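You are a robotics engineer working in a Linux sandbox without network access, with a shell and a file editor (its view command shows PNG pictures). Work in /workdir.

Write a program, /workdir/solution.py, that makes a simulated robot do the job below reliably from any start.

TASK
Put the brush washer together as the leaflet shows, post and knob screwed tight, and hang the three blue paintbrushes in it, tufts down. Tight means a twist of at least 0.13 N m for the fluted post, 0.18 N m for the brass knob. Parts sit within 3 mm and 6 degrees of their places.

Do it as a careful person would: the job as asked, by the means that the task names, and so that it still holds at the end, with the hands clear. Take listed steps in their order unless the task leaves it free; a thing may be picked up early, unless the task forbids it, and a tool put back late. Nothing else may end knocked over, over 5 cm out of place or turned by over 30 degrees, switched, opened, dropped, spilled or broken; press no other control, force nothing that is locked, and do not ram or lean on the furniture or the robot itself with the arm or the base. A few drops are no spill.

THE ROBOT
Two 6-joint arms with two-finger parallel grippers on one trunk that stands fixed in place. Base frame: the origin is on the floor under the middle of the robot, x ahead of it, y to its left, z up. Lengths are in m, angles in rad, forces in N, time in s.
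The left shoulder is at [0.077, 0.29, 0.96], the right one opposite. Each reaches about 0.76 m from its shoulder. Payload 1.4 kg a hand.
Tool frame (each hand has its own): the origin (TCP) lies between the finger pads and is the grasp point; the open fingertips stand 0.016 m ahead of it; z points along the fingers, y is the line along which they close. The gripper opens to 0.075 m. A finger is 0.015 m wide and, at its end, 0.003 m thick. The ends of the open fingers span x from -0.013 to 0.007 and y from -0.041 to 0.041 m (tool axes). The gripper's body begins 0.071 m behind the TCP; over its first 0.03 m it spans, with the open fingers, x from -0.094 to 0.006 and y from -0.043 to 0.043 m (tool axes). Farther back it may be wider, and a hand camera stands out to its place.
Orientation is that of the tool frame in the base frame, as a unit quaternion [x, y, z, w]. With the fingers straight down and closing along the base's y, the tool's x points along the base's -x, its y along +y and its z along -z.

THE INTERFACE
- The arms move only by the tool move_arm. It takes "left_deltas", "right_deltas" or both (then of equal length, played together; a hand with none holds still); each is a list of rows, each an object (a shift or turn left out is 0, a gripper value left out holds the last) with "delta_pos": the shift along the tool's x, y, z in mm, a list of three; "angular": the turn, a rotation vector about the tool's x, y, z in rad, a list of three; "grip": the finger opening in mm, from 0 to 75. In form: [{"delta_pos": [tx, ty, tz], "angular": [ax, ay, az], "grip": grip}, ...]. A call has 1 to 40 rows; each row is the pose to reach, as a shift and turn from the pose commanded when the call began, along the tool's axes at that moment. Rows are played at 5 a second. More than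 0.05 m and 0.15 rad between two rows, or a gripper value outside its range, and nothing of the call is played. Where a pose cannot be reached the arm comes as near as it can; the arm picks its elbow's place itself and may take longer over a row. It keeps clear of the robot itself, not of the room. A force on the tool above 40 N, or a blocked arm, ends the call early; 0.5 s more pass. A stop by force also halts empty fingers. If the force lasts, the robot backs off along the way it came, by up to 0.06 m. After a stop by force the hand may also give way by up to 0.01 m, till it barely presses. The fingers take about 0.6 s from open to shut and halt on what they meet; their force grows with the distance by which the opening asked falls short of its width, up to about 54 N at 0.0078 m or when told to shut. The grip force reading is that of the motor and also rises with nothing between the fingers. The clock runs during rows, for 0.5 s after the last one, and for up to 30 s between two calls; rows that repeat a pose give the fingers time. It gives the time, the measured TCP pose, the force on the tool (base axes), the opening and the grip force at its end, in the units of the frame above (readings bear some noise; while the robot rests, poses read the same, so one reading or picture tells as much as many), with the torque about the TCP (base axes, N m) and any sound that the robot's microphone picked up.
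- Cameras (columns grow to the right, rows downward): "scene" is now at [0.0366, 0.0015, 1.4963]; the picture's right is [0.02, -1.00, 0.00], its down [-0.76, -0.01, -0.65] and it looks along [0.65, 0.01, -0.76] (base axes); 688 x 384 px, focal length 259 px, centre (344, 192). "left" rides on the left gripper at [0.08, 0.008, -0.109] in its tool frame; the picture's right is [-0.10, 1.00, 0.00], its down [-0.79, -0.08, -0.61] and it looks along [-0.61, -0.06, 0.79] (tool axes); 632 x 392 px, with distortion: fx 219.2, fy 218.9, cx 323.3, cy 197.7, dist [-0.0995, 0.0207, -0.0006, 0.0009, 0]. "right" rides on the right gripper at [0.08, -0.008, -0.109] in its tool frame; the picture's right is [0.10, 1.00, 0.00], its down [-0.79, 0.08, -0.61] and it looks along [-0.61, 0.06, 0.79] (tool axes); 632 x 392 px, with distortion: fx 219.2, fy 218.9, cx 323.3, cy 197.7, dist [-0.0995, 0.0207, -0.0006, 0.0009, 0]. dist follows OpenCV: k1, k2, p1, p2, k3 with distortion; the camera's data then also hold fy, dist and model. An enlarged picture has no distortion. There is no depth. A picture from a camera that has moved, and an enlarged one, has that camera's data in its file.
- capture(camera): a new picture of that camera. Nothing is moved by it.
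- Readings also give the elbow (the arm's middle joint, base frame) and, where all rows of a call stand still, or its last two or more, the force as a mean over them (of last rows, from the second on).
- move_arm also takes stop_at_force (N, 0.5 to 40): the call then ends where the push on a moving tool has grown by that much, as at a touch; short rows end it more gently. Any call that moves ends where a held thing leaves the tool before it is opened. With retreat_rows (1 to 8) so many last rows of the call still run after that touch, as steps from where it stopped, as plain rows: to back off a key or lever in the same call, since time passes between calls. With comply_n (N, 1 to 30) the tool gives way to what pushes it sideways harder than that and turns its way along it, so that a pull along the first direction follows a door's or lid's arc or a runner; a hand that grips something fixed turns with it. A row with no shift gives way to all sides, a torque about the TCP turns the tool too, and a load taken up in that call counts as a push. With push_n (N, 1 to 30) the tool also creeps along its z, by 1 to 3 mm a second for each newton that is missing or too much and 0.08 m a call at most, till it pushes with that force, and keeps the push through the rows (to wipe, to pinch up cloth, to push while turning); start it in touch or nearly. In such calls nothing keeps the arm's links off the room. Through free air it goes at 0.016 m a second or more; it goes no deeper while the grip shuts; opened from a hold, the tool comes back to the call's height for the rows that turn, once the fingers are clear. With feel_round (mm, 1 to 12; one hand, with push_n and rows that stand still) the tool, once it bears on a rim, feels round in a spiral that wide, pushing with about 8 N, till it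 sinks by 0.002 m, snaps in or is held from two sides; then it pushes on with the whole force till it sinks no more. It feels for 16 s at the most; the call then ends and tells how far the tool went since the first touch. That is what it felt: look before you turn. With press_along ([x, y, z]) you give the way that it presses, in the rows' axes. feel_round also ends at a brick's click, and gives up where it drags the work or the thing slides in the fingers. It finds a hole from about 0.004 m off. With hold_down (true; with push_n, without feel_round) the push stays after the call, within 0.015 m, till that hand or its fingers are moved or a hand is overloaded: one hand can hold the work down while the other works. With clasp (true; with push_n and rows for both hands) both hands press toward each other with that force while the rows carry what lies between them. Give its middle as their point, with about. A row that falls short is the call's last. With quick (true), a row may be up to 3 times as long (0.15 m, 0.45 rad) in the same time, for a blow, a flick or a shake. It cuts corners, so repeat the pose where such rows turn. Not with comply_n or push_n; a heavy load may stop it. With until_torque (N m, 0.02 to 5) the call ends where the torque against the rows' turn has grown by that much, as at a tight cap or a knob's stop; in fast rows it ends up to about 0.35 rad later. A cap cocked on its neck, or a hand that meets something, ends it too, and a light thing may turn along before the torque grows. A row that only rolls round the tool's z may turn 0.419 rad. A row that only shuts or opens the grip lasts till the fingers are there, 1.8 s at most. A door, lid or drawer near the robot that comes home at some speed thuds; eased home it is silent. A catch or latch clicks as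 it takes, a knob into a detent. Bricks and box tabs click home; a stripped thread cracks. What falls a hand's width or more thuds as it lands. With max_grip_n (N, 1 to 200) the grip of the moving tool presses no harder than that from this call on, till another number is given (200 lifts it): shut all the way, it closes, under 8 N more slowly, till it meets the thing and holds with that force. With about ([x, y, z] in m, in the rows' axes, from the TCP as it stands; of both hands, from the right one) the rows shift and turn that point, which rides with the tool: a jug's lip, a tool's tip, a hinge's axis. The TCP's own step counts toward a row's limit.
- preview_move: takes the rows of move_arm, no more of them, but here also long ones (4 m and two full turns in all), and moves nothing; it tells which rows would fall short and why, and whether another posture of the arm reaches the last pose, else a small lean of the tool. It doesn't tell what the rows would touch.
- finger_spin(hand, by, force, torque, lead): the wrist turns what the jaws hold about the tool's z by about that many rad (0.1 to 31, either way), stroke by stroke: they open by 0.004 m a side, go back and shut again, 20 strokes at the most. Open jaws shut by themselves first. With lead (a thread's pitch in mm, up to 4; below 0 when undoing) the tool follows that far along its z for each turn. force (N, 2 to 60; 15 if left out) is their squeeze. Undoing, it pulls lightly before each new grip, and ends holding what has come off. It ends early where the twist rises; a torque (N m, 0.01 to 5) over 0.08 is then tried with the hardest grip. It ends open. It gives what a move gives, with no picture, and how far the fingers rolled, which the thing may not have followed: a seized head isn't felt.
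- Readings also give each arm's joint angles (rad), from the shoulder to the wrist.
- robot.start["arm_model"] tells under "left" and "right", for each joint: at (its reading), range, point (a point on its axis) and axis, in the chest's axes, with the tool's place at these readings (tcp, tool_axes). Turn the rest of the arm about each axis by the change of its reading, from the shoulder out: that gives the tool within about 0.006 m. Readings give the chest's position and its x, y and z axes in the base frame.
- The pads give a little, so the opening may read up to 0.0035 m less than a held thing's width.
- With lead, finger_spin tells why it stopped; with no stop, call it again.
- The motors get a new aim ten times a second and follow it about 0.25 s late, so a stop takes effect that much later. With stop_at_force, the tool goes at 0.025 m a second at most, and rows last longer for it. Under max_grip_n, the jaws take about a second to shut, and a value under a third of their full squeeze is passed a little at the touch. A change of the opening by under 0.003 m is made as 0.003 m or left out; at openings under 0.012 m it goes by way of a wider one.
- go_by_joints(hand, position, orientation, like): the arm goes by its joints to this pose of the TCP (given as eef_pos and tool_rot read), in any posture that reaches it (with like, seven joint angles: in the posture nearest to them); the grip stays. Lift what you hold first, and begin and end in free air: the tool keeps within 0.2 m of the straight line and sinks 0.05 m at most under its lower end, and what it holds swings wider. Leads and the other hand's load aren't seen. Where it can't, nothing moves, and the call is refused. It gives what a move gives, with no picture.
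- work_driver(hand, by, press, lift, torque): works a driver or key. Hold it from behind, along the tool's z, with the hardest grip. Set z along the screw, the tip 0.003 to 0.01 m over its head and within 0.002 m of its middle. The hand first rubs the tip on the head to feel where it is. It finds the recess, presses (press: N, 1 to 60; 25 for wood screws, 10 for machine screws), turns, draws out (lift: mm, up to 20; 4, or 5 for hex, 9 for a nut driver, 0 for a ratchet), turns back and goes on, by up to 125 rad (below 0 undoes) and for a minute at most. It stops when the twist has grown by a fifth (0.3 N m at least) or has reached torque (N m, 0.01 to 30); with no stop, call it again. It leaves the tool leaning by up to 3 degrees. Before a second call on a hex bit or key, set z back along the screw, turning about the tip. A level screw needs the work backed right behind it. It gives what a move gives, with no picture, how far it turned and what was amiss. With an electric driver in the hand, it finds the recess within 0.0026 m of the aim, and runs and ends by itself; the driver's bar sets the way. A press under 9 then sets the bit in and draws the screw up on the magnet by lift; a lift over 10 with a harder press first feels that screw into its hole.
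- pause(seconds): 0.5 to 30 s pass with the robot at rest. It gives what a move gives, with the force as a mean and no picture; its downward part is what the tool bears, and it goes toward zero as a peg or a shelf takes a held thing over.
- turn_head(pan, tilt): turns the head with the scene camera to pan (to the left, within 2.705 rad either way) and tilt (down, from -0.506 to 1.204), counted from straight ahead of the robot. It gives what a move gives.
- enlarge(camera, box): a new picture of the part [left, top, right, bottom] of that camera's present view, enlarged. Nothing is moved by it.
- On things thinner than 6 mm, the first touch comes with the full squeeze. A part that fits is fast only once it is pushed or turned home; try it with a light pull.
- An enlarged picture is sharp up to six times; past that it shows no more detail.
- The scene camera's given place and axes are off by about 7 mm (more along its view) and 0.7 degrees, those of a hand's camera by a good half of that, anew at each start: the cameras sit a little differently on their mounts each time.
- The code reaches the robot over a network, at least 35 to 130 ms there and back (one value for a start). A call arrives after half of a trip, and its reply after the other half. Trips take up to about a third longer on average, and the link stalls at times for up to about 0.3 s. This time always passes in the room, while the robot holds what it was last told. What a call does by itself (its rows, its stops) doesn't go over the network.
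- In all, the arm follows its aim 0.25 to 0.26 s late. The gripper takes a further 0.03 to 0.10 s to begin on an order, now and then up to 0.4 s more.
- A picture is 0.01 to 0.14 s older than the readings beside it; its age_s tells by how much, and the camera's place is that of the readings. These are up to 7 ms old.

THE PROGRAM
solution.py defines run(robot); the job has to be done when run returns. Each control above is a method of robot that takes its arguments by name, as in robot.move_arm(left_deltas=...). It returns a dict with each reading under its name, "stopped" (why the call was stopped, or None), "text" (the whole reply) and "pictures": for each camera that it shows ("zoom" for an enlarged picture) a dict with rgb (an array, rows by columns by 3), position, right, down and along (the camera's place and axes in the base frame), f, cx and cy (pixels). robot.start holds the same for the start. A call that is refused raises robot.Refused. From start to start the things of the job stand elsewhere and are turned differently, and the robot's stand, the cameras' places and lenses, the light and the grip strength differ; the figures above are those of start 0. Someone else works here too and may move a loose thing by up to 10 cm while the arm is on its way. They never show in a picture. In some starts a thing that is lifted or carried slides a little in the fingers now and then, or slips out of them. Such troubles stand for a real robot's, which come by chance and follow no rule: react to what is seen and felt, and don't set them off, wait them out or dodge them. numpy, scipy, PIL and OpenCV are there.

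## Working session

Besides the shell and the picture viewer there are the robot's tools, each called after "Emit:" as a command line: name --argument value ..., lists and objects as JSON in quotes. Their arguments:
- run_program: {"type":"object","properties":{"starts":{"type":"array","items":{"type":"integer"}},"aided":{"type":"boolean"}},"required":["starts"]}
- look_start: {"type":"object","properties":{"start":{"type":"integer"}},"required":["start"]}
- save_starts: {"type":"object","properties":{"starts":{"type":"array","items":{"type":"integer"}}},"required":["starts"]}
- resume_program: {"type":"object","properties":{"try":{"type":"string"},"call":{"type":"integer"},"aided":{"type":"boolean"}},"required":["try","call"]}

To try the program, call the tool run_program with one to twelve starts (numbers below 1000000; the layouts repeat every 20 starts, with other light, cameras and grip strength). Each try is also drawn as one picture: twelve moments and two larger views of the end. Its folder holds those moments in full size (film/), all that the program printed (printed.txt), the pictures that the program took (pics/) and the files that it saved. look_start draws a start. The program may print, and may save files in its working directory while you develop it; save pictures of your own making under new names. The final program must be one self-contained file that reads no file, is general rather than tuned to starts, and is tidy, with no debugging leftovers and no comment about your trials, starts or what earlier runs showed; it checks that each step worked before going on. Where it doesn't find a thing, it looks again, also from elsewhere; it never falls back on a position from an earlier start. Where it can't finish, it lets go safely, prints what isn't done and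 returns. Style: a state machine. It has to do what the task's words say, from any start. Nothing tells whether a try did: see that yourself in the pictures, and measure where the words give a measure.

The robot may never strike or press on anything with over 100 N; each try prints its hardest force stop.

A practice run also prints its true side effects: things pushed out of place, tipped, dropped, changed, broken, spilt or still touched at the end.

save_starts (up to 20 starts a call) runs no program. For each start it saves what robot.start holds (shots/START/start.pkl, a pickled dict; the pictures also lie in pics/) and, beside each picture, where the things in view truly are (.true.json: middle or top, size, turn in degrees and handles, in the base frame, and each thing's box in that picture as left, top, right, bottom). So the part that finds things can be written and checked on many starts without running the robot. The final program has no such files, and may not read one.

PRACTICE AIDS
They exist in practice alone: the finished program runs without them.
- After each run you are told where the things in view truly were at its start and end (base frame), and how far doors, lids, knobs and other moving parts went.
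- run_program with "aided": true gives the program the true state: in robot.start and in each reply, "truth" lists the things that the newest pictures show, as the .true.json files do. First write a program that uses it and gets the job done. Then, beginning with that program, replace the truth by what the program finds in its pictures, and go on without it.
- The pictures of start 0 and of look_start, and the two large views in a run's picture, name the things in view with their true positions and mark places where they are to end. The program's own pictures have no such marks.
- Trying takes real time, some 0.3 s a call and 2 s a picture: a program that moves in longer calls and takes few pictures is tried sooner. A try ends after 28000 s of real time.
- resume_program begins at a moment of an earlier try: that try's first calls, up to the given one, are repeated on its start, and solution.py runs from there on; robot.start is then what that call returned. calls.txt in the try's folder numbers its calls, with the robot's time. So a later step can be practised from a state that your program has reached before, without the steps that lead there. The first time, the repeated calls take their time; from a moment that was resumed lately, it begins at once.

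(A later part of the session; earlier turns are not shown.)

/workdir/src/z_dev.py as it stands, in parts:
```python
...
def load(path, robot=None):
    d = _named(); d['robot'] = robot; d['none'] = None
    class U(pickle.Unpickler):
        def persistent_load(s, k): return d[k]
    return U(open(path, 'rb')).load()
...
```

```bash
cd /workdir && cat src/e_bench.py src/f_plan.py src/g_job.py src/y_stub.py src/z_dev.py
```

```text
# ---------------------------------------------------------------------------------------------
# The bench: what is known about the things, and the looks that keep it up to date
# ---------------------------------------------------------------------------------------------

class Trouble(Exception):
    """A step has not gone as it should."""


class Part(Body):
    def __init__(self, kind):
        super().__init__(np.eye(4), kind.shape, name=kind.name)
        self.kind = kind


class Bench:
    def __init__(self, robot):
        self.robot = robot
        self.arms = [Arm(robot, side) for side in ("left", "right")]
        self.board, self.pot = Body(np.eye(4), BOARD, name="board"), Body(np.eye(4), POT, name="pot")
        self.parts = [Part(kind) for kind in KINDS]
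        self.trunk = Body(np.eye(4), TRUNK)
        self.table = Body(np.eye(4), TABLE, self.board)
        self.fixtures = [self.trunk, self.table, Body(np.eye(4), LEAFLET_ZONE, self.board)]
        self.known = []
        self.head = None

    def other(self, arm):
        return self.arms[arm is self.arms[0]]

    @property
    def blockers(self):
        return [*self.known, self.trunk, *(body for arm in self.arms for body in (arm.tool, *arm.fingers))]

    def capture(self, camera):
        return View(self.robot.capture(camera=camera.name)["pictures"][camera.name], camera)

    def enlarge(self, view, points):
        """A close view of some points, from the camera of a wide view."""
        pixels = view.project(points).clip(0, view.size)
        half = np.clip(0.55 * np.ptp(pixels, axis=0) + 6, view.size / 12, view.size / 2)
        middle = np.clip((pixels.min(0) + pixels.max(0)) / 2, half, view.size - half)
        corners = [int(round(value)) for value in (*(middle - half), *(middle + half))]
        return View(self.robot.enlarge(camera=view.camera.name, box=corners)["pictures"]["zoom"], view.camera)

    def calibrate_camera(self, arm):
        """Finds how the hand's camera sits on its mount from the outlines of the fingers."""
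        wide = self.capture(arm.camera)
        Fit([wide], arm.fingers, {arm.camera: spread(5, 0.3)}, arm.fingers)
        points = np.vstack([outline(wide, finger, [])[0] for finger in arm.fingers])
        Fit([wide, self.enlarge(wide, points)], arm.fingers, {arm.camera: spread(2, 0.3)}, arm.fingers)

    def fit(self, views, loose):
        """Fits the hands that took the views, and the loose things, to the views."""
        arms = [arm for arm in self.arms if any(view.camera is arm.camera for view in views)]
        fingers = [finger for arm in arms for finger in arm.fingers if len(arms) > 1]
        bodies = [body for body in self.known if body.parent is None or body in loose]
        fit = Fit(views, bodies + fingers, {**{arm.tool: arm.forecast() for arm in arms}, **loose}, self.blockers)
        for arm in arms:
            if sum(fit.seen[body] * (fit.support[body] - 0.4) for body in bodies) > 5:
                arm.learn(fit.covariance[arm.tool])
            arm.tool.local = arm.true_pose(arm.joints)
        return fit

    def glance(self, arm):
        """Takes a wide view from a hand and learns from it where that hand is."""
        wide = self.capture(arm.camera)
        self.fit([wide], {})
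        return wide

    def look(self, arms, focus, loose):
        """Measures loose things in wide and close views from some hands."""
        wides = [self.glance(arm) for arm in arms]
        return self.fit(wides + [self.enlarge(wide, focus) for wide in wides], loose)


# ---------------------------------------------------------------------------------------------
# Planning: routes, grasps and places to look from
# ---------------------------------------------------------------------------------------------

SPINS = hinge(Z, np.arange(36) * 10 * DEG)
PAD = 8 * MM * Z


def hold_pose(kind, lean):
    """The tool's pose in the frame of a part that it holds by the waist, leaning from its axis."""
    height = kind.waist + (2.5 + 8 * abs(np.cos(lean)) + 7.3 * abs(np.sin(lean))) * MM
    return pose(height * Z) @ hinge(Y, -lean) @ DOWN @ pose(-PAD)


class Planner:
    def __init__(self, bench):
        self.bench = bench
        self.random = np.random.default_rng(0)

    def clearance(self, arm, joints, opening, ignore=(), only=None):
        """The least distance of an arm, and of what it holds, from everything else."""
        centres, radii = arm.balls(joints, opening)
        bodies = [body for body in self.bench.known + self.bench.fixtures if body not in ignore]
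        for held in (body for body in bodies if body.parent is arm.tool):
            centres = np.concatenate([centres, carry_each(arm.true_pose(joints) @ held.local, held.shape.skin)], -2)
            radii = np.r_[radii, np.zeros(len(held.shape.skin))]
        gaps = [body.shape.distance(carry(inverse(body.world), centres))
                for body in only or bodies if body.parent is not arm.tool]
        if not only:
            other = self.bench.other(arm)
            others, sizes = other.balls(other.joints, other.opening)
            big = sizes > 6 * MM
            tip = np.vstack([others[big], other.tool.position]), np.r_[sizes[big], other.opening / 2 + 0.015]
            gaps.append((cdist(centres.reshape(-1, 3), tip[0]) - tip[1] - 0.01).min(1).reshape(centres.shape[:-1]))
        return (np.min(gaps, 0) - radii).min(-1)

    def ease(self, arm, goals, opening, close=(), ignore=()):
        """How easy each pose is for the arm: 1 is comfortable, 0 or less impossible.

        The hand may come right up to the bodies in `close`, and should keep well off the others.
        """
        joints = arm.joints_for(goals)
        ease = np.minimum((arm.chain.room(joints) - 0.04) / 0.25, 1)
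        fits = ease > 0
        if fits.any():
            gap = self.clearance(arm, joints[fits], opening, [*close, *ignore]) / (15 * MM)
            if close:
                gap = np.minimum(gap, self.clearance(arm, joints[fits], opening, ignore, close) / MM)
            ease[fits] = np.minimum(ease[fits], gap)
        return ease * (1 - 0.02 * norm(joints[..., 4:] - [np.pi / 2, 0]))

    def route(self, arm, goal):
        """Postures through which the arm gets to a goal posture without touching anything."""
        ends = np.array([arm.joints, goal])
        poses = arm.true_pose(ends)
        gaps = self.clearance(arm, ends, arm.opening) - 2 * MM
        low, high = arm.chain.limits + [[0.05], [-0.05]]

        def lifted(rise):
            lifts = [pose((poses[:, 2, 3].max() + rise - end[2, 3]) * Z) for end in poses]
            return list(arm.joints_for(lifts @ poses).clip(low, high))

        def detour():
            first, last = lifted(self.random.uniform(0, 0.1))
            via = (first + last) / 2 + self.random.normal([0, -0.3, 0, 0, 0, 0], 0.4)
            return [first, via.clip(low, high), last][self.random.integers(2):3 - self.random.integers(2)]

        ways = itertools.chain([[]], map(lifted, (0, 0.03, 0.06, 0.1, 0.15)), (detour() for _ in range(150)))
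        for way in ways:
            path = np.concatenate([np.linspace(a, b, 2 + int(norm(b - a) / 0.03))
                                   for a, b in zip([arm.joints, *way], [*way, goal])])
            away = norm(arm.true_pose(path)[:, None, :3, 3] - poses[:, :3, 3])
            if (self.clearance(arm, path, arm.opening) > (gaps + 0.15 * away).min(1).clip(None, 12 * MM)).all():
                return [*way, goal]
        raise Trouble(f"the {arm.side} arm has no clear way")

    def grasp(self, arm, part, seat):
        """The easiest way to take a part and set it at a pose: ease, pose to take it, pose to set it."""
        bench, kind = self.bench, part.kind
        opening = kind.width + 16 * MM
        leans = np.arange(-110, 111, 5) * DEG
        holds = SPINS[:, None] @ np.array([hold_pose(kind, lean) for lean in leans])
        takes, sets = part.world @ holds, seat @ holds
        placed = Body(seat, part.shape)
        stack = [body for body in bench.known if norm((body.position - bench.pot.position)[:2]) < 0.01]
        rise = pose((kind.entry - kind.seat + 12 * MM) * Z)
        taking = np.minimum(self.ease(arm, takes, opening, [part, bench.board, bench.table]),
                            self.ease(arm, pose(35 * MM * Z) @ takes, opening, [part]))
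        taking[np.abs(takes[..., 2, 1]) > 0.09] = -1
        setting = np.minimum(self.ease(arm, sets, kind.width + 10 * MM, [placed, *stack, bench.board], [part]),
                             self.ease(arm, rise @ sets, kind.width, ignore=[part]))
        if kind.torque:
            setting = np.min([np.roll(setting, shift, 0) for shift in range(-2, 3)], 0)
        ease = np.minimum(taking.max(0), setting.max(0)) * (1 - 0.3 * np.abs(leans - 20 * DEG))
        best = ease.argmax()
        return ease[best], takes[taking[:, best].argmax(), best], sets[setting[:, best].argmax(), best]

    def lookout(self, arm, spot, rival):
        """A posture from which a hand's camera sees a spot across the view of a rival camera."""
        eyes = []
        for far, rise, aside in itertools.product((0.24, 0.3, 0.36), (0.2, 0.4, 0.6), (-0.6, -0.3, 0, 0.3, 0.6)):
            eye = pose([-far * np.cos(rise), 0, far * np.sin(rise)]) @ hinge(Z, aside) @ hinge(Y, rise - 0.25)
            eyes.append(pose(spot) @ SPINS @ eye @ pose(axes=np.array([Y, Z, X]).T))
        eyes = np.concatenate(eyes)
        goals = eyes @ inverse(arm.camera.local)
        offsets = eyes[:, :3, 3] - spot
        across = np.abs(np.sin(angle_about(Z, rival - spot, offsets)))
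        merit = self.ease(arm, goals, arm.opening) * (0.1 + across) * (1.2 - norm(offsets) - 1.5 * offsets[:, 2])
        return arm.joints_for(goals[merit.argmax()]) if merit.max() > 0 else arm.parked


# ---------------------------------------------------------------------------------------------
# The job, as a state machine: each state does one step, checks it and names the next state
# ---------------------------------------------------------------------------------------------

STATES = "survey choose locate approach grasp bring insert screw release verify".split()


class Job:
    def __init__(self, robot):
        self.bench = Bench(robot)
        self.planner = Planner(self.bench)
        self.done, self.part, self.arm = [], None, None

    def run(self, state):
        while state:
            state = state()

    def travel(self, arm, joints):
        if norm(joints - arm.joints) > 0.03:
            stopped = arm.follow(self.planner.route(arm, joints))
            if stopped:
                raise Trouble(stopped)

    def survey(self):
        bench = self.bench
        for arm in bench.arms:
            arm.follow([arm.parked])
        bench.robot.turn_head(pan=0.0, tilt=1.1)
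        bench.map()
        for arm in bench.arms:
            for y, yaw, lean in ((0.3, -40, 15), (0.2, -90, 25), (0.15, 10, 5)):
                frame = pose([0.35, y * arm.outward, 0.95]) @ hinge(Z, yaw * DEG * arm.outward) @ hinge(Y, -lean * DEG)
                self.travel(arm, arm.joints_for(frame @ DOWN))
                if y == 0.3:
                    bench.calibrate_camera(arm)
                bench.glance(arm)
            self.travel(arm, arm.parked)
        return self.choose

    def choose(self):
        self.part = next((part for part in self.bench.parts if part not in self.done), None)
        return self.locate if self.part else None

    @property
    def seat(self):
        return pose(self.bench.pot.position + self.part.kind.seat * Z)

    def locate(self):
        plans = {arm: self.planner.grasp(arm, self.part, self.seat) for arm in self.bench.arms}
        self.arm = max(plans, key=lambda arm: plans[arm][0])
        ease, take, self.setting = plans[self.arm]
        dbg('plan', self.arm.side, ease, 'lean', np.arccos(-take[2, 2]) / DEG, self.arm.joints_for(take), self.arm.joints_for(self.setting))
        self.hold = inverse(self.part.world) @ take
        return self.approach

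    def approach(self):
        bench, arm, part = self.bench, self.arm, self.part
        self.travel(bench.other(arm), bench.other(arm).parked)
        arm.grip(part.kind.width + 16 * MM)
        skin = carry(part.world, part.shape.skin)
        rise = pose((skin[:, 2].max() - (part.world @ self.hold)[2, 3] + 40 * MM) * Z)
        self.travel(arm, arm.joints_for(rise @ part.world @ self.hold))
        bench.look([arm], skin, {part: spread((3, 3, 0.05), (0.05, 0.05, 5))})
        return self.grasp

    def grasp(self):
        bench, arm, part = self.bench, self.arm, self.part
        arm.glide(pose(6 * MM * Z) @ part.world @ self.hold)
        bench.look([arm], carry(part.world, part.shape.skin), {part: spread((1, 1, 0.05), (0.05, 0.05, 2))})
        arm.glide(part.world @ self.hold, step=2 * MM)
        arm.settle(part.world @ self.hold, 1 * MM)
        dbg('before grip', tw(twist_to(part.world @ self.hold, arm.tool.world)), arm.force)
        arm.grip(0, part.kind.squeeze)
        dbg('gripped', arm.opening, arm.force, tw(twist_to(part.world @ self.hold, arm.tool.world)))
        part.put(part.world, arm.tool)
        arm.glide(pose(25 * MM * Z) @ arm.tool.world)
        bench.look([arm], carry(part.world, part.shape.skin), {part: spread((1.5, 1, 1.5), (0.7, 2, 0.7))})
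        dbg('held', arm.opening, arm.force, tw(twist_to(part.local, inverse(self.hold))))
        return self.bring

    def tool_for(self, height):
        """The tool's pose that has the held part upright over its seat, with its foot at a height."""
        frame = self.setting @ self.part.local
        upright = pose(self.seat[:3, 3] + (height - self.part.kind.seat) * Z,
                       rot(turn_between(frame[:3, 2], Z)) @ frame[:3, :3])
        return upright @ inverse(self.part.local)

    def bring(self):
        bench, arm, part = self.bench, self.arm, self.part
        self.travel(arm, arm.joints_for(self.tool_for(part.kind.entry + 12 * MM)))
        helper = bench.other(arm)
        self.travel(helper, self.planner.lookout(helper, part.position, arm.camera.position))
        return self.insert

    def insert(self):
        bench, arm, part, kind = self.bench, self.arm, self.part, self.part.kind
        for attempt in range(5):
            for gap in (12, 4)[attempt > 0:]:
                arm.glide(self.tool_for(kind.entry + gap * MM), step=3 * MM)
                focus = np.vstack([carry(part.world, part.shape.skin), part.position - 30 * MM * Z])
                bench.look(bench.arms, focus, {part: spread((1, 0.7, 1), (0.7, 1.5, 0.7)), bench.pot: spread((1.5, 1.5, 0.05), 0.05)})
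                dbg('over', tw(twist_to(part.world, self.seat))[:3], slant(part.world) / DEG)
            arm.settle(self.tool_for(kind.entry + 2 * MM), 0.6 * MM, part.local[:3, 3])
            dbg('settled', tw(twist_to(part.world, self.seat))[:3], slant(part.world) / DEG, arm.force)
            for k in range(20):
                end = pose(-4 * MM * Z) @ arm.command
                arm.play(between(arm.command, end, 3))
                dbg('down', tw(twist_to(part.world, self.seat))[:3], slant(part.world) / DEG, arm.force, arm.moment, tw(twist_to(arm.command, arm.reading)))
                if arm.reading[2, 3] - arm.command[2, 3] > 9 * MM:
                    break
            if part.position[2] - bench.pot.position[2] < kind.entry - 8 * MM or kind.torque:
                return self.screw if kind.torque else self.release
        raise Trouble('no insertion')

    def screw(self):
        return None

    def release(self):
        bench, arm, part = self.bench, self.arm, self.part
        arm.play(between(arm.command, arm.reading, 2))
        part.put(pose(self.seat[:3, 3], rot(turn_between(part.world[:3, 2], Z)) @ part.world[:3, :3]))
        arm.grip(part.kind.width + 10 * MM)
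        arm.glide(pose(45 * MM * Z) @ arm.tool.world)
        return self.verify

    def verify(self):
        bench, part = self.bench, self.part
        bench.look(bench.arms, carry(part.world, part.shape.skin), {part: spread(2, 2), bench.pot: spread((1.5, 1.5, 0.05), 0.05)})
        dbg('seated', tw(twist_to(part.world, self.seat))[:3], slant(part.world) / DEG)
        self.done.append(part)
        return self.choose


def run(robot):
    job = Job(robot)
    job.run(job.survey)
def _map(s):
    r = s.robot.capture(camera='scene'); T = r['truth']; p = r['pictures']['scene']
    s.head = Body(camera_pose(p), name='scene'); wide = View(p, s.head)
    get = lambda n: [t for t in T if n in t['name'].split()]
    c = get('post')[0]['centre']; s.pot.local = pose([c[0] + 0.08, c[1] - 0.31, 0.742]); s.board.local = shifted(s.pot.local, [-0.03, 0, 0])
    for part in s.parts[:4]:
        t = get(part.name)[0]; part.local = pose([*t['centre'][:2], 0.742], rot(Z * (t['yaw'] + 30) * DEG))
    for part, y in zip(s.parts[4:], (-0.17, -0.245, -0.32)):
        part.local = pose(s.pot.position + [-0.096, y, 0.0163], rot(Y * 90 * DEG))
    s.known = [s.board, s.pot, *s.parts]
    Fit([wide], s.known, {s.head: spread(10, 0.8)}, s.blockers)
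Bench.map = _map


# ---- development harness ----
import pickle, os, sys, time, traceback, io
np.set_printoptions(precision=2, suppress=True, linewidth=200)
DEV = dict(calls=0, log=[], truth={}, views=[], out=None, t=0.0)
def dbg(*a):
    DEV['out'].write(f"[{DEV['calls']} {DEV['t']:.0f}s] " + ' '.join(str(round(x, 3)) if isinstance(x, float) else str(x) for x in a) + '\n'); DEV['out'].flush()
def tw(t): return np.round(np.r_[t[:3] / MM, t[3:] / DEG], 1)
class Spy:
    def __init__(s, robot): s.robot = robot; s.start = robot.start; s.Refused = robot.Refused; s.note('start', {}, robot.start)
    def note(s, name, kw, r):
        DEV['t'] = r.get('time', DEV['t'])
        if r.get('truth'): DEV['truth'] = r['truth']
        r = dict(r); r['pictures'] = {k: {a: b for a, b in p.items() if a != 'rgb'} for k, p in r.get('pictures', {}).items()}
        DEV['log'].append((name, kw, r))
    def __getattr__(s, name):
        def call(**kw):
            DEV['calls'] += 1
            try: r = getattr(s.robot, name)(**kw)
            except s.Refused as e:
                dbg('REFUSED', name, e); DEV['log'].append((name, kw, str(e))); raise
            s.note(name, kw, r)
            if r.get('stopped'): dbg('STOP', r['stopped'])
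            extra = {k: v for k, v in r.items() if not k.startswith(('left_', 'right_', 'chest', 'head')) and 'joints allow' not in k and 'of its own' not in k and k not in ('stopped', 'text', 'time', 'pictures', 'truth', 'taken')}
            if extra and name != 'preview_move': dbg('EXTRA', name, extra)
            return r
        return call
_fit = Fit.__init__
def _fit_spy(s, views, bodies, loose, blockers, *a, **k):
    before = {f: f.local for f in loose}; t = time.time()
    _fit(s, views, bodies, loose, blockers, *a, **k); t = time.time() - t
    if OPT.get('fits', 1): dbg('   fit', [v.number for v in views], ' '.join(f"{f.name or 'tool'}{tw(twist_to(f.local, before[f]))}" for f in loose), ' '.join(f"{b.name[:3]}:{s.support[b]:.2f}/{s.seen[b]}" for b in bodies if s.seen[b]), f'{t:.1f}s')
    for v in views: v.state = (v.camera.world, [(b.shape, b.world, b in bodies) for b in dict.fromkeys([*bodies, *blockers])])
Fit.__init__ = _fit_spy
_view = View.__init__
class Stub: pass
def _view_spy(s, picture, camera):
    _view(s, picture, camera); s.number = DEV['calls']; s.stub = Stub(); s.stub.__dict__.update(number=s.number, pic={k: v for k, v in picture.items() if k != 'rgb'}, state=(camera.world, []))
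    DEV['views'].append(s.stub)
View.__init__ = _view_spy
View.state = property(lambda s: s.stub.state, lambda s, v: setattr(s.stub, 'state', v))
def _named():
    d = {k: v for k, v in globals().items() if isinstance(v, (Lathed, Faceted)) or (isinstance(v, type) and v.__module__ == Body.__module__)}
    d.update({f'F{k}': v for k, v in FINGERS.items()}); d.update({f'K{k.name}': k for k in KINDS}); return d
def save(obj, path):
    ids = {id(v): k for k, v in _named().items()}
    class P(pickle.Pickler):
        def persistent_id(s, o): return 'robot' if isinstance(o, Spy) else 'none' if isinstance(o, View) else ids.get(id(o))
    with open(path, 'wb') as f: P(f).dump(obj)
def load(path, robot=None):
    d = _named(); d['robot'] = robot; d['none'] = None
    class U(pickle.Unpickler):
        def persistent_load(s, k): return d[k]
    return U(open(path, 'rb')).load()
def _wrap(name):
    f = getattr(Job, name)
    def g(s):
        dbg('STATE', name, s.part.name if s.part else ''); save(s, f"st/{DEV['calls']:04d}_{name}.pkl")
        if OPT.get('until') == (name, s.part.name if s.part else ''): raise SystemExit
        try: return f(s)
        except Trouble as e: dbg('TROUBLE', name, e); raise
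    g.__name__ = name; setattr(Job, name, g)
for _n in STATES: _wrap(_n)
_run = run
def run(robot):
    os.makedirs('st', exist_ok=True); DEV['out'] = open('dbg.txt', 'w'); spy = Spy(robot)
    try:
        if OPT.get('resume'):
            job = load(OPT['resume'], spy)
            for arm in job.bench.arms:
                if arm.side + '_eef_pos' in robot.start: arm.read(robot.start)
            if OPT.get('script'): OPT['script'](job)
            else: job.run(getattr(job, OPT['resume'].split('/')[-1][5:-4]))
        else: _run(spy)
    except SystemExit: pass
    except Exception: dbg(traceback.format_exc()); print(traceback.format_exc()[-1200:])
    finally:
        pickle.dump(DEV['log'], open('log.pkl', 'wb')); save(DEV['views'], 'views.pkl')
```

```bash
cd /workdir && cat tools/dev.py tools/see.py tools/calls.py src/x1.py src/x2.py tools/truths.py; cat runs/009_start12/dbg.txt | cut -c1-220 | head -120
```

```text
import sys, os, glob, json
sys.dont_write_bytecode=True
OPT={}
_core=sorted(glob.glob('/workdir/src/[a-h]_*.py')+['/workdir/src/b2_parts.py'],key=lambda f:f.replace('b2_','b~'))
for _f in _core+['/workdir/src/z_dev.py']: exec(compile(open(_f).read(),_f,'exec'))
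DEV['out']=sys.stdout
def rundir(n): return glob.glob(f'/workdir/runs/{int(n):03d}_*')[0]
def grid(ims,cols):
    h=max(i.shape[0] for i in ims); w=max(i.shape[1] for i in ims); M=np.zeros((h*((len(ims)+cols-1)//cols),w*cols,3),np.uint8)
    for k,i in enumerate(ims): r,c=divmod(k,cols); M[r*h:r*h+i.shape[0],c*w:c*w+i.shape[1]]=i
    return M
def readlog(n):
    d=rundir(n); log=pickle.load(open(d+'/log.pkl','rb'))
    files=sorted([f for f in glob.glob(d+'/pics/*.png')],key=lambda f:int(os.path.basename(f).split('_')[0]))
    need=[p for _,_,r in log[1:] if isinstance(r,dict) for p in r['pictures'].values()]
    for p,f in zip(need,files[len(files)-len(need):]): p['file']=f
    for k,p in log[0][2]['pictures'].items(): p['file']=f'{d}/pics/000_{k}.png'
    return log
def withrgb(p): return dict(p,rgb=cv2.imread(p['file'])[...,::-1])
def draw(v,bodies,blockers,sc=1,flip=False,text='',gamma=1):
    im=cv2.resize(np.ascontiguousarray((255*(v.rgb[...,::-1]/255)**gamma).astype(np.uint8)),None,fx=sc,fy=sc,interpolation=cv2.INTER_CUBIC if sc>1 else cv2.INTER_AREA)
    for k,b in enumerate(bodies):
        for u in (outline(v,b,blockers)[1]+0.5)*sc-0.5:
            cv2.circle(im,(int(round(u[0]*4)),int(round(u[1]*4))),3,[(0,0,255),(0,255,0),(255,0,255),(0,255,255)][k%4],-1,cv2.LINE_AA,2)
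    if flip: im=np.ascontiguousarray(im[::-1,::-1])
    cv2.putText(im,text,(3,14),0,0.5,(0,255,255),1)
    return im
class Replay:
    class Refused(Exception): pass
    def __init__(s,n,at=0):
        s.log=readlog(n); s.at=at; s.start=s.full(s.log[0][2])
    def full(s,r): return dict(r,pictures={k:withrgb(p) for k,p in r['pictures'].items() if os.path.exists(p['file'])})
    def __getattr__(s,name):
        def call(**kw):
            s.at+=1
            if s.at>=len(s.log) or s.log[s.at][0]!=name: print('DIVERGED',s.at,name); raise SystemExit
            r=s.log[s.at][2]
            if isinstance(r,str): raise s.Refused(r)
            return s.full(r)
        return call
# see.py run [-r] [-cN] [-sSIZE] numbers...   (-r: raw)
exec(open('/workdir/tools/dev.py').read())
n=sys.argv[1]; log=readlog(n); stubs={s.number:s for s in load(rundir(n)+'/views.pkl')}; ims=[]; cols=3; size=520; raw=False
for a in sys.argv[2:]:
    if a=='-r': raw=not raw; continue
    if a.startswith('-c'): cols=int(a[2:]); continue
    if a.startswith('-s'): size=int(a[2:]); continue
    lo,hi=(a.split(':')*2)[:2]
    for k in sorted(stubs):
        if not int(lo)<=k<=int(hi): continue
        s=stubs[k]; p=withrgb(list(log[k][2]['pictures'].values())[0]); v=View(p,Body(s.state[0])); B=[(Body(w,sh),f) for sh,w,f in s.state[1]]; cam=log[k][1]['camera']
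        ims.append(draw(v,[b for b,f in B if f and not raw],[b for b,f in B],min(size/v.size[0],size*0.7/v.size[1]),cam!='scene',f'{k} {cam}',0.8))
cv2.imwrite('/workdir/v/a.png',grid(ims,min(cols,len(ims))))
exec(open('/workdir/tools/dev.py').read())
log=pickle.load(open(rundir(sys.argv[1])+'/log.pkl','rb'))
for k in range(int(sys.argv[2]),min(len(log),int(sys.argv[3])+1)):
    n,kw,r=log[k]
    if n!='move_arm': print(k,n,kw); continue
    s='left' if 'left_deltas' in kw else 'right'; rows=kw[s+'_deltas']
    print(k,s[0],len(rows),np.round(rows[-1]['delta_pos'],1),np.round(np.array(rows[-1]['angular'])/DEG,1),rows[-1].get('grip',''),{a:b for a,b in kw.items() if 'deltas' not in a},'->',np.array(r[s+'_eef_pos'])*1000,np.array(r[s+'_joint angles'])[[0,1,3,4,5,6]],r[s+'_contact_force'],r[s+'_moment'],r[s+'_opening'],r[s+'_grip_force'],r['stopped'] or '')
    if len(sys.argv)>4: print([l for l in r['text'].split('\n') if not l.startswith(('left_','right_','chest','head','time'))])
def T(n): return [(t['centre'], t['yaw'], t['tilt'], t['foot_top_z'], {k: v for k, v in t.items() if k not in ('name','centre','yaw','tilt','foot_top_z','size','box')}) for t in DEV['truth'] if n in t['name'].split()]
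def script(job):
    bench, arm, part = job.bench, job.arm, job.part
    OPT['fits'] = 0
    arm.play(between(arm.command, arm.reading, 3)); bench.capture(bench.arms[1].camera); dbg('relaxed', T('post'), arm.force)
    arm.grip(0.034); bench.capture(bench.arms[1].camera); dbg('open', T('post'))
    part.put(pose(bench.pot.position + 0.0455 * Z))
    bench.look(bench.arms, carry(part.world, part.shape.skin), {part: spread(2, 3), bench.pot: spread((1.5, 1.5, 0.05), 0.05)})
    dbg('stands', tw(twist_to(part.world, job.seat)))
    job.travel(bench.arms[1], bench.arms[1].parked)
    base = pose(part.position); hold = hold_pose(part.kind, 20 * DEG)
    at = lambda yaw: base @ hinge(Z, yaw * DEG) @ hold
    arm.glide(at(-80)); arm.glide(at(-30), step=0.01)
    for stroke in range(12):
        arm.glide(at(-30), step=0.01); arm.glide(at(45), step=0.01); arm.settle(at(45), 1 * MM)
        arm.grip(0, 30)
        for yaw in range(45 - 25, -106, -25):
            goal = pose(-5 * MM * Z) @ at(yaw)
            stop = arm.glide(goal, step=0.008)
            dbg('turn', yaw, tw(twist_to(arm.tool.world, at(yaw))), arm.force, arm.moment)
            if abs(arm.moment[2]) > 0.3: return
        bench.capture(arm.camera); dbg('stroke', stroke, T('post'), T('pot'), T('sieve'))
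        if abs(T('pot')[0][1] + 90) > 40: return
        base = pose([*base[:2, 3], (arm.tool.world @ inverse(hold))[2, 3]])
        arm.glide(at(yaw)); arm.grip(0.032)
OPT['script'] = script
def T(n): return [(t['centre'], t['yaw'], t['tilt']) for t in DEV['truth'] if n in t['name'].split()]
def script(job):
    bench, arm, part = job.bench, job.arm, job.part
    OPT['fits'] = 0
    arm.command = arm.reading
    hold = hold_pose(part.kind, 20 * DEG)
    for press in (10, 20, 30):
        part.put(pose(bench.pot.position + 0.041 * Z))
        bench.look([arm], carry(part.world, part.shape.skin), {part: spread((3, 3, 0.5), 0.1), bench.pot: spread((3, 3, 0.05), 0.05)})
        base = pose(part.position)
        at = lambda yaw: base @ hinge(Z, yaw * DEG) @ hold
        arm.glide(at(-60), step=0.01); arm.glide(at(-20), step=0.01); arm.settle(at(-20), 1 * MM)
        arm.grip(0, 200)
        arm.glide(at(-20), press=press)
        for yaw in range(-20, -60, -4):
            stop = arm.play([arm.aim(at(yaw), press)] * 4)
            bench.capture(arm.camera)
            dbg(press, yaw, tw(twist_to(arm.tool.world, at(yaw))), arm.force, arm.moment, T('post')[0][1] - T('pot')[0][1], T('pot'))
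        arm.glide(at(yaw)); arm.grip(0.032)
OPT['script'] = script
import json,glob,pickle
for s in range(20):
    T={}
    for c in ('scene','left','right'):
        for t in json.load(open(f'shots/{s}/pics/000_{c}.true.json'))['things']:
            T[(t['name'],tuple(t['centre']))]=t
    st=pickle.load(open(f'shots/{s}/start.pkl','rb'))
    print('start',s, st['left_eef_pos'], st['right_eef_pos'], st['chest position'], st['head pan, tilt'])
    for k in sorted(T):
        t=T[k]; print('   ',t['name'].ljust(20),t['centre'],t['size'],t['yaw'],t['tilt'],t['foot_top_z'], {a:b for a,b in t.items() if a not in('name','centre','size','yaw','tilt','foot_top_z','box')})
[10 437s] 10 -20 [-0.7  0.6 -1.4  0.2  0.2 -0. ] [-0.1  0.3  7.6] [-0.17  0.    0.07] 221.0 [([0.42, 0.053, 0.767], -127.0, 0)]
[12 439s] 10 -24 [-0.5  0.5 -1.4  0.2  0.2  2. ] [ 0.1 -0.1  8.6] [-0.18  0.05  0.22] 220.0 [([0.42, 0.053, 0.767], -127.0, 0)]
[14 440s] 10 -28 [-0.1  0.3 -1.4  0.3  0.3  2.1] [1.4 0.2 7.7] [-0.2   0.05  0.21] 219.0 [([0.42, 0.053, 0.767], -130.0, 0)]
[16 442s] 10 -32 [-0.3 -0.  -1.3 -0.  -0.   2.4] [ 0.4 -0.9  8.8] [-0.13  0.08  0.23] 218.0 [([0.42, 0.053, 0.767], -132.0, 0)]
[18 443s] 10 -36 [-0.2 -0.  -1.5 -0.1  0.   2.3] [ 0.2 -0.4  7.8] [-0.16  0.19  0.18] 218.0 [([0.42, 0.052, 0.767], -135.0, 0)]
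[20 445s] 10 -40 [-0.2 -0.2 -1.6 -0.1 -0.   2.4] [ 0.2 -0.4  8.4] [-0.14  0.09  0.24] 217.0 [([0.419, 0.052, 0.767], -137.0, 0)]
[22 446s] 10 -44 [-0.2 -0.  -1.6  0.  -0.   2.2] [ 0.9 -0.6  8.7] [-0.11  0.04  0.25] 218.0 [([0.419, 0.052, 0.767], -140.0, 0)]
[24 448s] 10 -48 [-0.3  0.2 -1.8 -0.   0.1  2.1] [-0.9  0.   7.5] [-0.12  0.01  0.26] 217.0 [([0.419, 0.052, 0.767], -140.0, 0)]
[26 449s] 10 -52 [ 0.1 -0.  -1.8 -0.1 -0.1  1.8] [-0.1  0.   8.3] [-0.17  0.07  0.13] 216.0 [([0.419, 0.052, 0.767], -140.0, 0)]
[28 451s] 10 -56 [-0.  -0.  -1.7  0.  -0.1  1.9] [ 0.3 -0.6  9.1] [-0.09  0.04  0.13] 216.0 [([0.419, 0.052, 0.767], -140.0, 0)]
[38 465s] 20 -20 [-3.4  1.5 -4.7  0.3  0.8  0. ] [ 0.5 -0.3 17.6] [-0.11 -0.04 -0.01] 217.0 [([0.419, 0.053, 0.767], -141.0, 0)]
[40 467s] 20 -24 [-3.4  2.  -4.7  0.5  0.8  1.3] [ 0.7 -1.5 16.9] [-0.17  0.    0.08] 217.0 [([0.419, 0.053, 0.767], -141.0, 0)]
[42 468s] 20 -28 [-3.8  2.  -4.8  0.8  0.9  2.2] [ 1.1  0.4 17.9] [-0.26 -0.09  0.16] 217.0 [([0.419, 0.053, 0.767], -141.0, 0)]
[44 470s] 20 -32 [-3.6  1.8 -4.9  0.3  1.1  3. ] [ 0.4 -1.  18.2] [-0.28  0.03  0.27] 216.0 [([0.419, 0.053, 0.767], -141.0, 0)]
[46 472s] 20 -36 [-3.3  1.7 -5.1  0.2  1.   3.2] [-0.5 -0.7 17.1] [-0.26 -0.01  0.36] 214.0 [([0.419, 0.053, 0.767], -141.0, 0)]
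[48 473s] 20 -40 [-3.5  1.  -4.8  0.3  0.8  3.1] [ 0.8  0.  16.4] [-0.18  0.3   0.17] 213.0 [([0.419, 0.053, 0.767], -143.0, 0)]
[50 475s] 20 -44 [-3.3  1.6 -5.2  0.1  0.8  3.6] [-0.2 -0.1 17.4] [-0.16  0.08  0.44] 212.0 [([0.419, 0.053, 0.767], -146.0, 0)]
[52 476s] 20 -48 [-2.4  1.4 -5.1  0.2  0.9  3.1] [ 0.1 -1.4 17.5] [-0.08  0.15  0.39] 212.0 [([0.419, 0.053, 0.767], -150.0, 0)]
[54 478s] 20 -52 [-2.3  1.1 -5.   0.1  0.8  3.4] [ 0.4  0.2 18.6] [-0.24  0.03  0.42] 211.0 [([0.42, 0.053, 0.767], -153.0, 0)]
[56 479s] 20 -56 [-2.1  0.9 -5.   0.2  0.7  3.2] [ 1.9 -0.6 16.7] [-0.17  0.38  0.35] 211.0 [([0.42, 0.053, 0.767], -157.0, 0)]
[67 498s] 30 -20 [ -6.2   4.4 -10.    1.    1.5   0. ] [ 1.2 -0.7 26.1] [-0.21 -0.05 -0.01] 210.0 [([0.419, 0.052, 0.767], -158.0, 0)]
[69 499s] 30 -24 [-6.2  3.9 -9.7  0.9  1.6  2.2] [ 0.6  0.1 25.5] [-0.3  -0.06  0.25] 211.0 [([0.419, 0.053, 0.767], -159.0, 0)]
[71 501s] 30 -28 [-6.   3.4 -9.5  0.7  1.3  3.3] [ 1.8 -0.3 25.4] [-0.29  0.05  0.41] 211.0 [([0.419, 0.053, 0.767], -159.0, 0)]
[73 502s] 30 -32 [-5.9  3.6 -9.9  0.7  1.7  4.4] [ 1.5 -1.1 24.6] [-0.38 -0.04  0.52] 210.0 [([0.419, 0.053, 0.767], -160.0, 0)]
[75 504s] 30 -36 [ -5.6   3.7 -10.    0.7   1.7   4.8] [ 1.7 -1.2 25.5] [-0.33 -0.03  0.57] 209.0 [([0.419, 0.053, 0.767], -162.0, 0)]
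[77 505s] 30 -40 [-5.1  3.5 -9.7  0.6  1.5  4.4] [ 1.8 -0.7 24.4] [-0.28  0.12  0.52] 208.0 [([0.419, 0.053, 0.767], -164.0, 0)]
[79 507s] 30 -44 [ -4.8   3.8 -10.4   1.    1.5   2.8] [ 1.2 -0.9 24.4] [-0.26  0.07  0.3 ] 208.0 [([0.419, 0.053, 0.767], -164.0, 0)]
[81 508s] 30 -48 [ -4.6   3.9 -10.6   1.    1.4   2.1] [ 0.9 -1.1 25.2] [-0.28  0.08  0.2 ] 207.0 [([0.419, 0.053, 0.767], -164.0, 0)]
[83 510s] 30 -52 [ -4.    3.8 -10.    0.9   1.    2. ] [ 1.8 -1.  24.5] [-0.24  0.13  0.14] 207.0 [([0.419, 0.053, 0.767], -164.0, 0)]
[85 511s] 30 -56 [ -3.9   3.6 -10.3   1.    1.1   1.4] [ 0.9 -0.8 25.3] [-0.24  0.07  0.06] 207.0 [([0.419, 0.053, 0.767], -164.0, 0)]
```

View /workdir/start0/pics/000_scene.png

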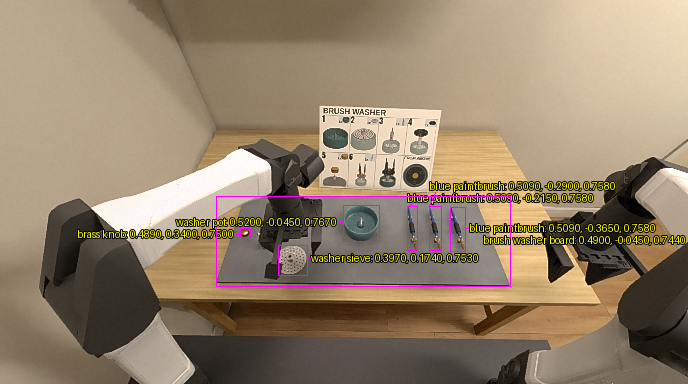

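```bash
cd /workdir && python3 tools/calls.py 9 5 90 | grep -v capture | awk '{print}' | sed 's/.*->//' | cut -c1-150 | sed -n '1,14p;30,46p'; python3 - <<'E'
import pickle
st=pickle.load(open('/workdir/shots/0/start.pkl','rb'))
print(st['arm_model']['left'])
E
ls runs/006_start12/pics | head -5; python3 -c "
import cv2,glob
print({cv2.imread(f).shape for f in glob.glob('/workdir/runs/00[2-6]*/pics/*zoom*.png')[:60]})"
```

```text
 [414.9  47.5 843.1] [0.62 0.55 1.69 0.54 1.65 0.33] [0.2, 0.3, 0.1] [0.0, 0.0, -0.01] 0.0316 0.0 
 [414.9  47.8 842.5] [0.62 0.55 1.69 0.54 1.66 0.33] [0.4, 0.7, -0.2] [-0.02, 0.01, -0.03] 0.0316 0.2 
 [415.   47.9 841.5] [0.62 0.55 1.68 0.54 1.65 0.33] [-0.3, 0.5, -0.1] [-0.08, -0.03, 0.02] 0.0186 57.5 
 [413.9  48.4 839.8] [0.62 0.55 1.69 0.54 1.65 0.33] [-0.4, 0.6, 7.8] [-0.2, -0.09, 0.05] 0.0186 56.9 
 [413.9  48.4 839.8] [0.62 0.55 1.69 0.54 1.65 0.33] [-0.1, 0.3, 7.6] [-0.17, 0.0, 0.07] 0.0186 56.9 
 [414.   48.6 839.8] [0.61 0.55 1.69 0.54 1.64 0.29] [0.1, -0.1, 8.6] [-0.18, 0.05, 0.22] 0.0186 56.9 
 [414.3  48.7 839.8] [0.61 0.55 1.69 0.53 1.62 0.23] [1.4, 0.2, 7.7] [-0.2, 0.05, 0.21] 0.0186 57.1 
 [413.9  48.7 839.9] [0.61 0.55 1.7  0.52 1.59 0.16] [0.4, -0.9, 8.8] [-0.13, 0.08, 0.23] 0.0186 57.2 
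 [413.8  49.1 839.8] [0.61 0.55 1.7  0.52 1.57 0.09] [0.2, -0.4, 7.8] [-0.16, 0.19, 0.18] 0.0186 56.7 
 [413.7  49.3 839.7] [0.6  0.55 1.7  0.52 1.54 0.02] [0.2, -0.4, 8.4] [-0.14, 0.09, 0.24] 0.0186 57.0 
 [413.6  49.8 839.6] [ 0.6   0.55  1.7   0.52  1.51 -0.05] [0.9, -0.6, 8.7] [-0.11, 0.04, 0.25] 0.0186 56.8 
 [413.4  50.4 839.4] [ 0.59  0.55  1.7   0.52  1.49 -0.12] [-0.9, 0.0, 7.5] [-0.12, 0.01, 0.26] 0.0186 57.1 
 [413.7  50.6 839.4] [ 0.59  0.55  1.7   0.53  1.46 -0.19] [-0.1, 0.0, 8.3] [-0.17, 0.07, 0.13] 0.0186 56.7 
 [413.6  51.  839.5] [ 0.59  0.55  1.69  0.54  1.44 -0.26] [0.3, -0.6, 9.1] [-0.09, 0.04, 0.13] 0.0186 57.2 
 [412.1  51.1 835.8] [ 0.59  0.56  1.7   0.53  1.47 -0.16] [0.4, 0.2, 18.6] [-0.24, 0.03, 0.42] 0.0184 56.9 
 [412.2  51.3 835.8] [ 0.59  0.56  1.7   0.53  1.45 -0.23] [1.9, -0.6, 16.7] [-0.17, 0.38, 0.35] 0.0184 57.3 
 [413.8  49.5 840.1] [ 0.59  0.55  1.7   0.53  1.43 -0.27] [0.9, -0.9, 0.1] [0.04, 0.09, 0.01] 0.0186 57.3 
 [414.2  49.8 840.1] [ 0.59  0.55  1.7   0.53  1.43 -0.28] [-1.0, -0.1, 0.5] [-0.02, 0.02, 0.02] 0.0324 0.0 
60 enlarge {'camera': 'left', 'box': [273, 116, 378, 269]}
 [413.3  51.4 840.1] [ 0.59  0.55  1.7   0.54  1.42 -0.35] [-0.5, -1.1, -0.5] [0.02, 0.01, 0.0] 0.0324 0.0 
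 [415.5  46.2 845.2] [0.62 0.54 1.69 0.54 1.66 0.33] [0.5, 0.2, 0.1] [0.0, 0.01, -0.01] 0.0324 0.0 
 [414.7  47.  841.9] [0.62 0.55 1.69 0.54 1.66 0.33] [-1.0, 0.0, 0.3] [0.0, 0.03, -0.03] 0.0324 0.1 
 [414.8  46.7 841.9] [0.62 0.55 1.69 0.54 1.66 0.33] [-0.5, 0.7, 1.0] [-0.21, 0.03, -0.01] 0.0186 56.6 
 [408.5  51.2 830.8] [0.62 0.56 1.7  0.54 1.66 0.33] [0.7, -0.9, 25.6] [-0.22, -0.03, -0.02] 0.0186 57.8 
 [408.5  51.2 831. ] [0.62 0.56 1.7  0.54 1.66 0.33] [1.2, -0.7, 26.1] [-0.21, -0.05, -0.01] 0.0186 56.5 
 [408.4  51.  831.3] [0.62 0.56 1.7  0.54 1.64 0.3 ] [0.6, 0.1, 25.5] [-0.3, -0.06, 0.25] 0.0186 57.0 
 [408.4  50.8 831.6] [0.62 0.56 1.71 0.52 1.62 0.25] [1.8, -0.3, 25.4] [-0.29, 0.05, 0.41] 0.0184 56.9 
 [408.3  51.3 831.2] [0.61 0.56 1.71 0.52 1.6  0.2 ] [1.5, -1.1, 24.6] [-0.38, -0.04, 0.52] 0.0186 57.3 
 [408.5  51.7 831.1] [0.61 0.56 1.71 0.52 1.58 0.14] [1.7, -1.2, 25.5] [-0.33, -0.03, 0.57] 0.0186 57.3 
 [408.7  51.9 831.4] [0.61 0.56 1.71 0.52 1.55 0.06] [1.8, -0.7, 24.4] [-0.28, 0.12, 0.52] 0.0186 57.0 
 [408.7  52.7 830.7] [ 0.6   0.56  1.71  0.52  1.52 -0.04] [1.2, -0.9, 24.4] [-0.26, 0.07, 0.3] 0.0186 56.1 
{'at': [0.5428, 0.28274, 0.0, 1.55614, 1.31476, 1.57795, 0.54542], 'range': [[-2.58309, 3.01942], [-1.53589, 2.05949], [0.0, 0.0], [0.03491, 3.05433], [-1.53589, 1.53589], [0.03491, 3.10669], [-2.05949, 2.05949]], 'point': [[0.06, 0.3, -0.0409], [0.0771, 0.2896, 0.0], [0.0771, 0.2896, 0.0], [0.1402, 0.2516, 0.2535], [0.3561, 0.1214, 0.2465], [0.3892, 0.1015, 0.172], [0.3551, 0.1223, 0.1372]], 'axis': [[0.0, 0.0, -1.0], [0.5165, 0.8563, 0.0], [0.0, 0.0, 0.0], [0.5165, 0.8563, 0.0], [0.5165, 0.8563, 0.0], [0.8562, -0.5165, -0.0119], [0.0065, -0.0123, 0.9999]], 'slides': [False, False, False, False, False, False, False], 'tcp': [0.3103, 0.1238, 0.0065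], 'tool_axes': [[-1.0, -0.0026, 0.0064], [-0.0025, 0.9999, 0.0124], [-0.0065, 0.0123, -0.9999]]}
000_left.json
000_left.png
000_right.json
000_right.png
000_scene.json
{(384, 688, 3), (389, 632, 3)}
```

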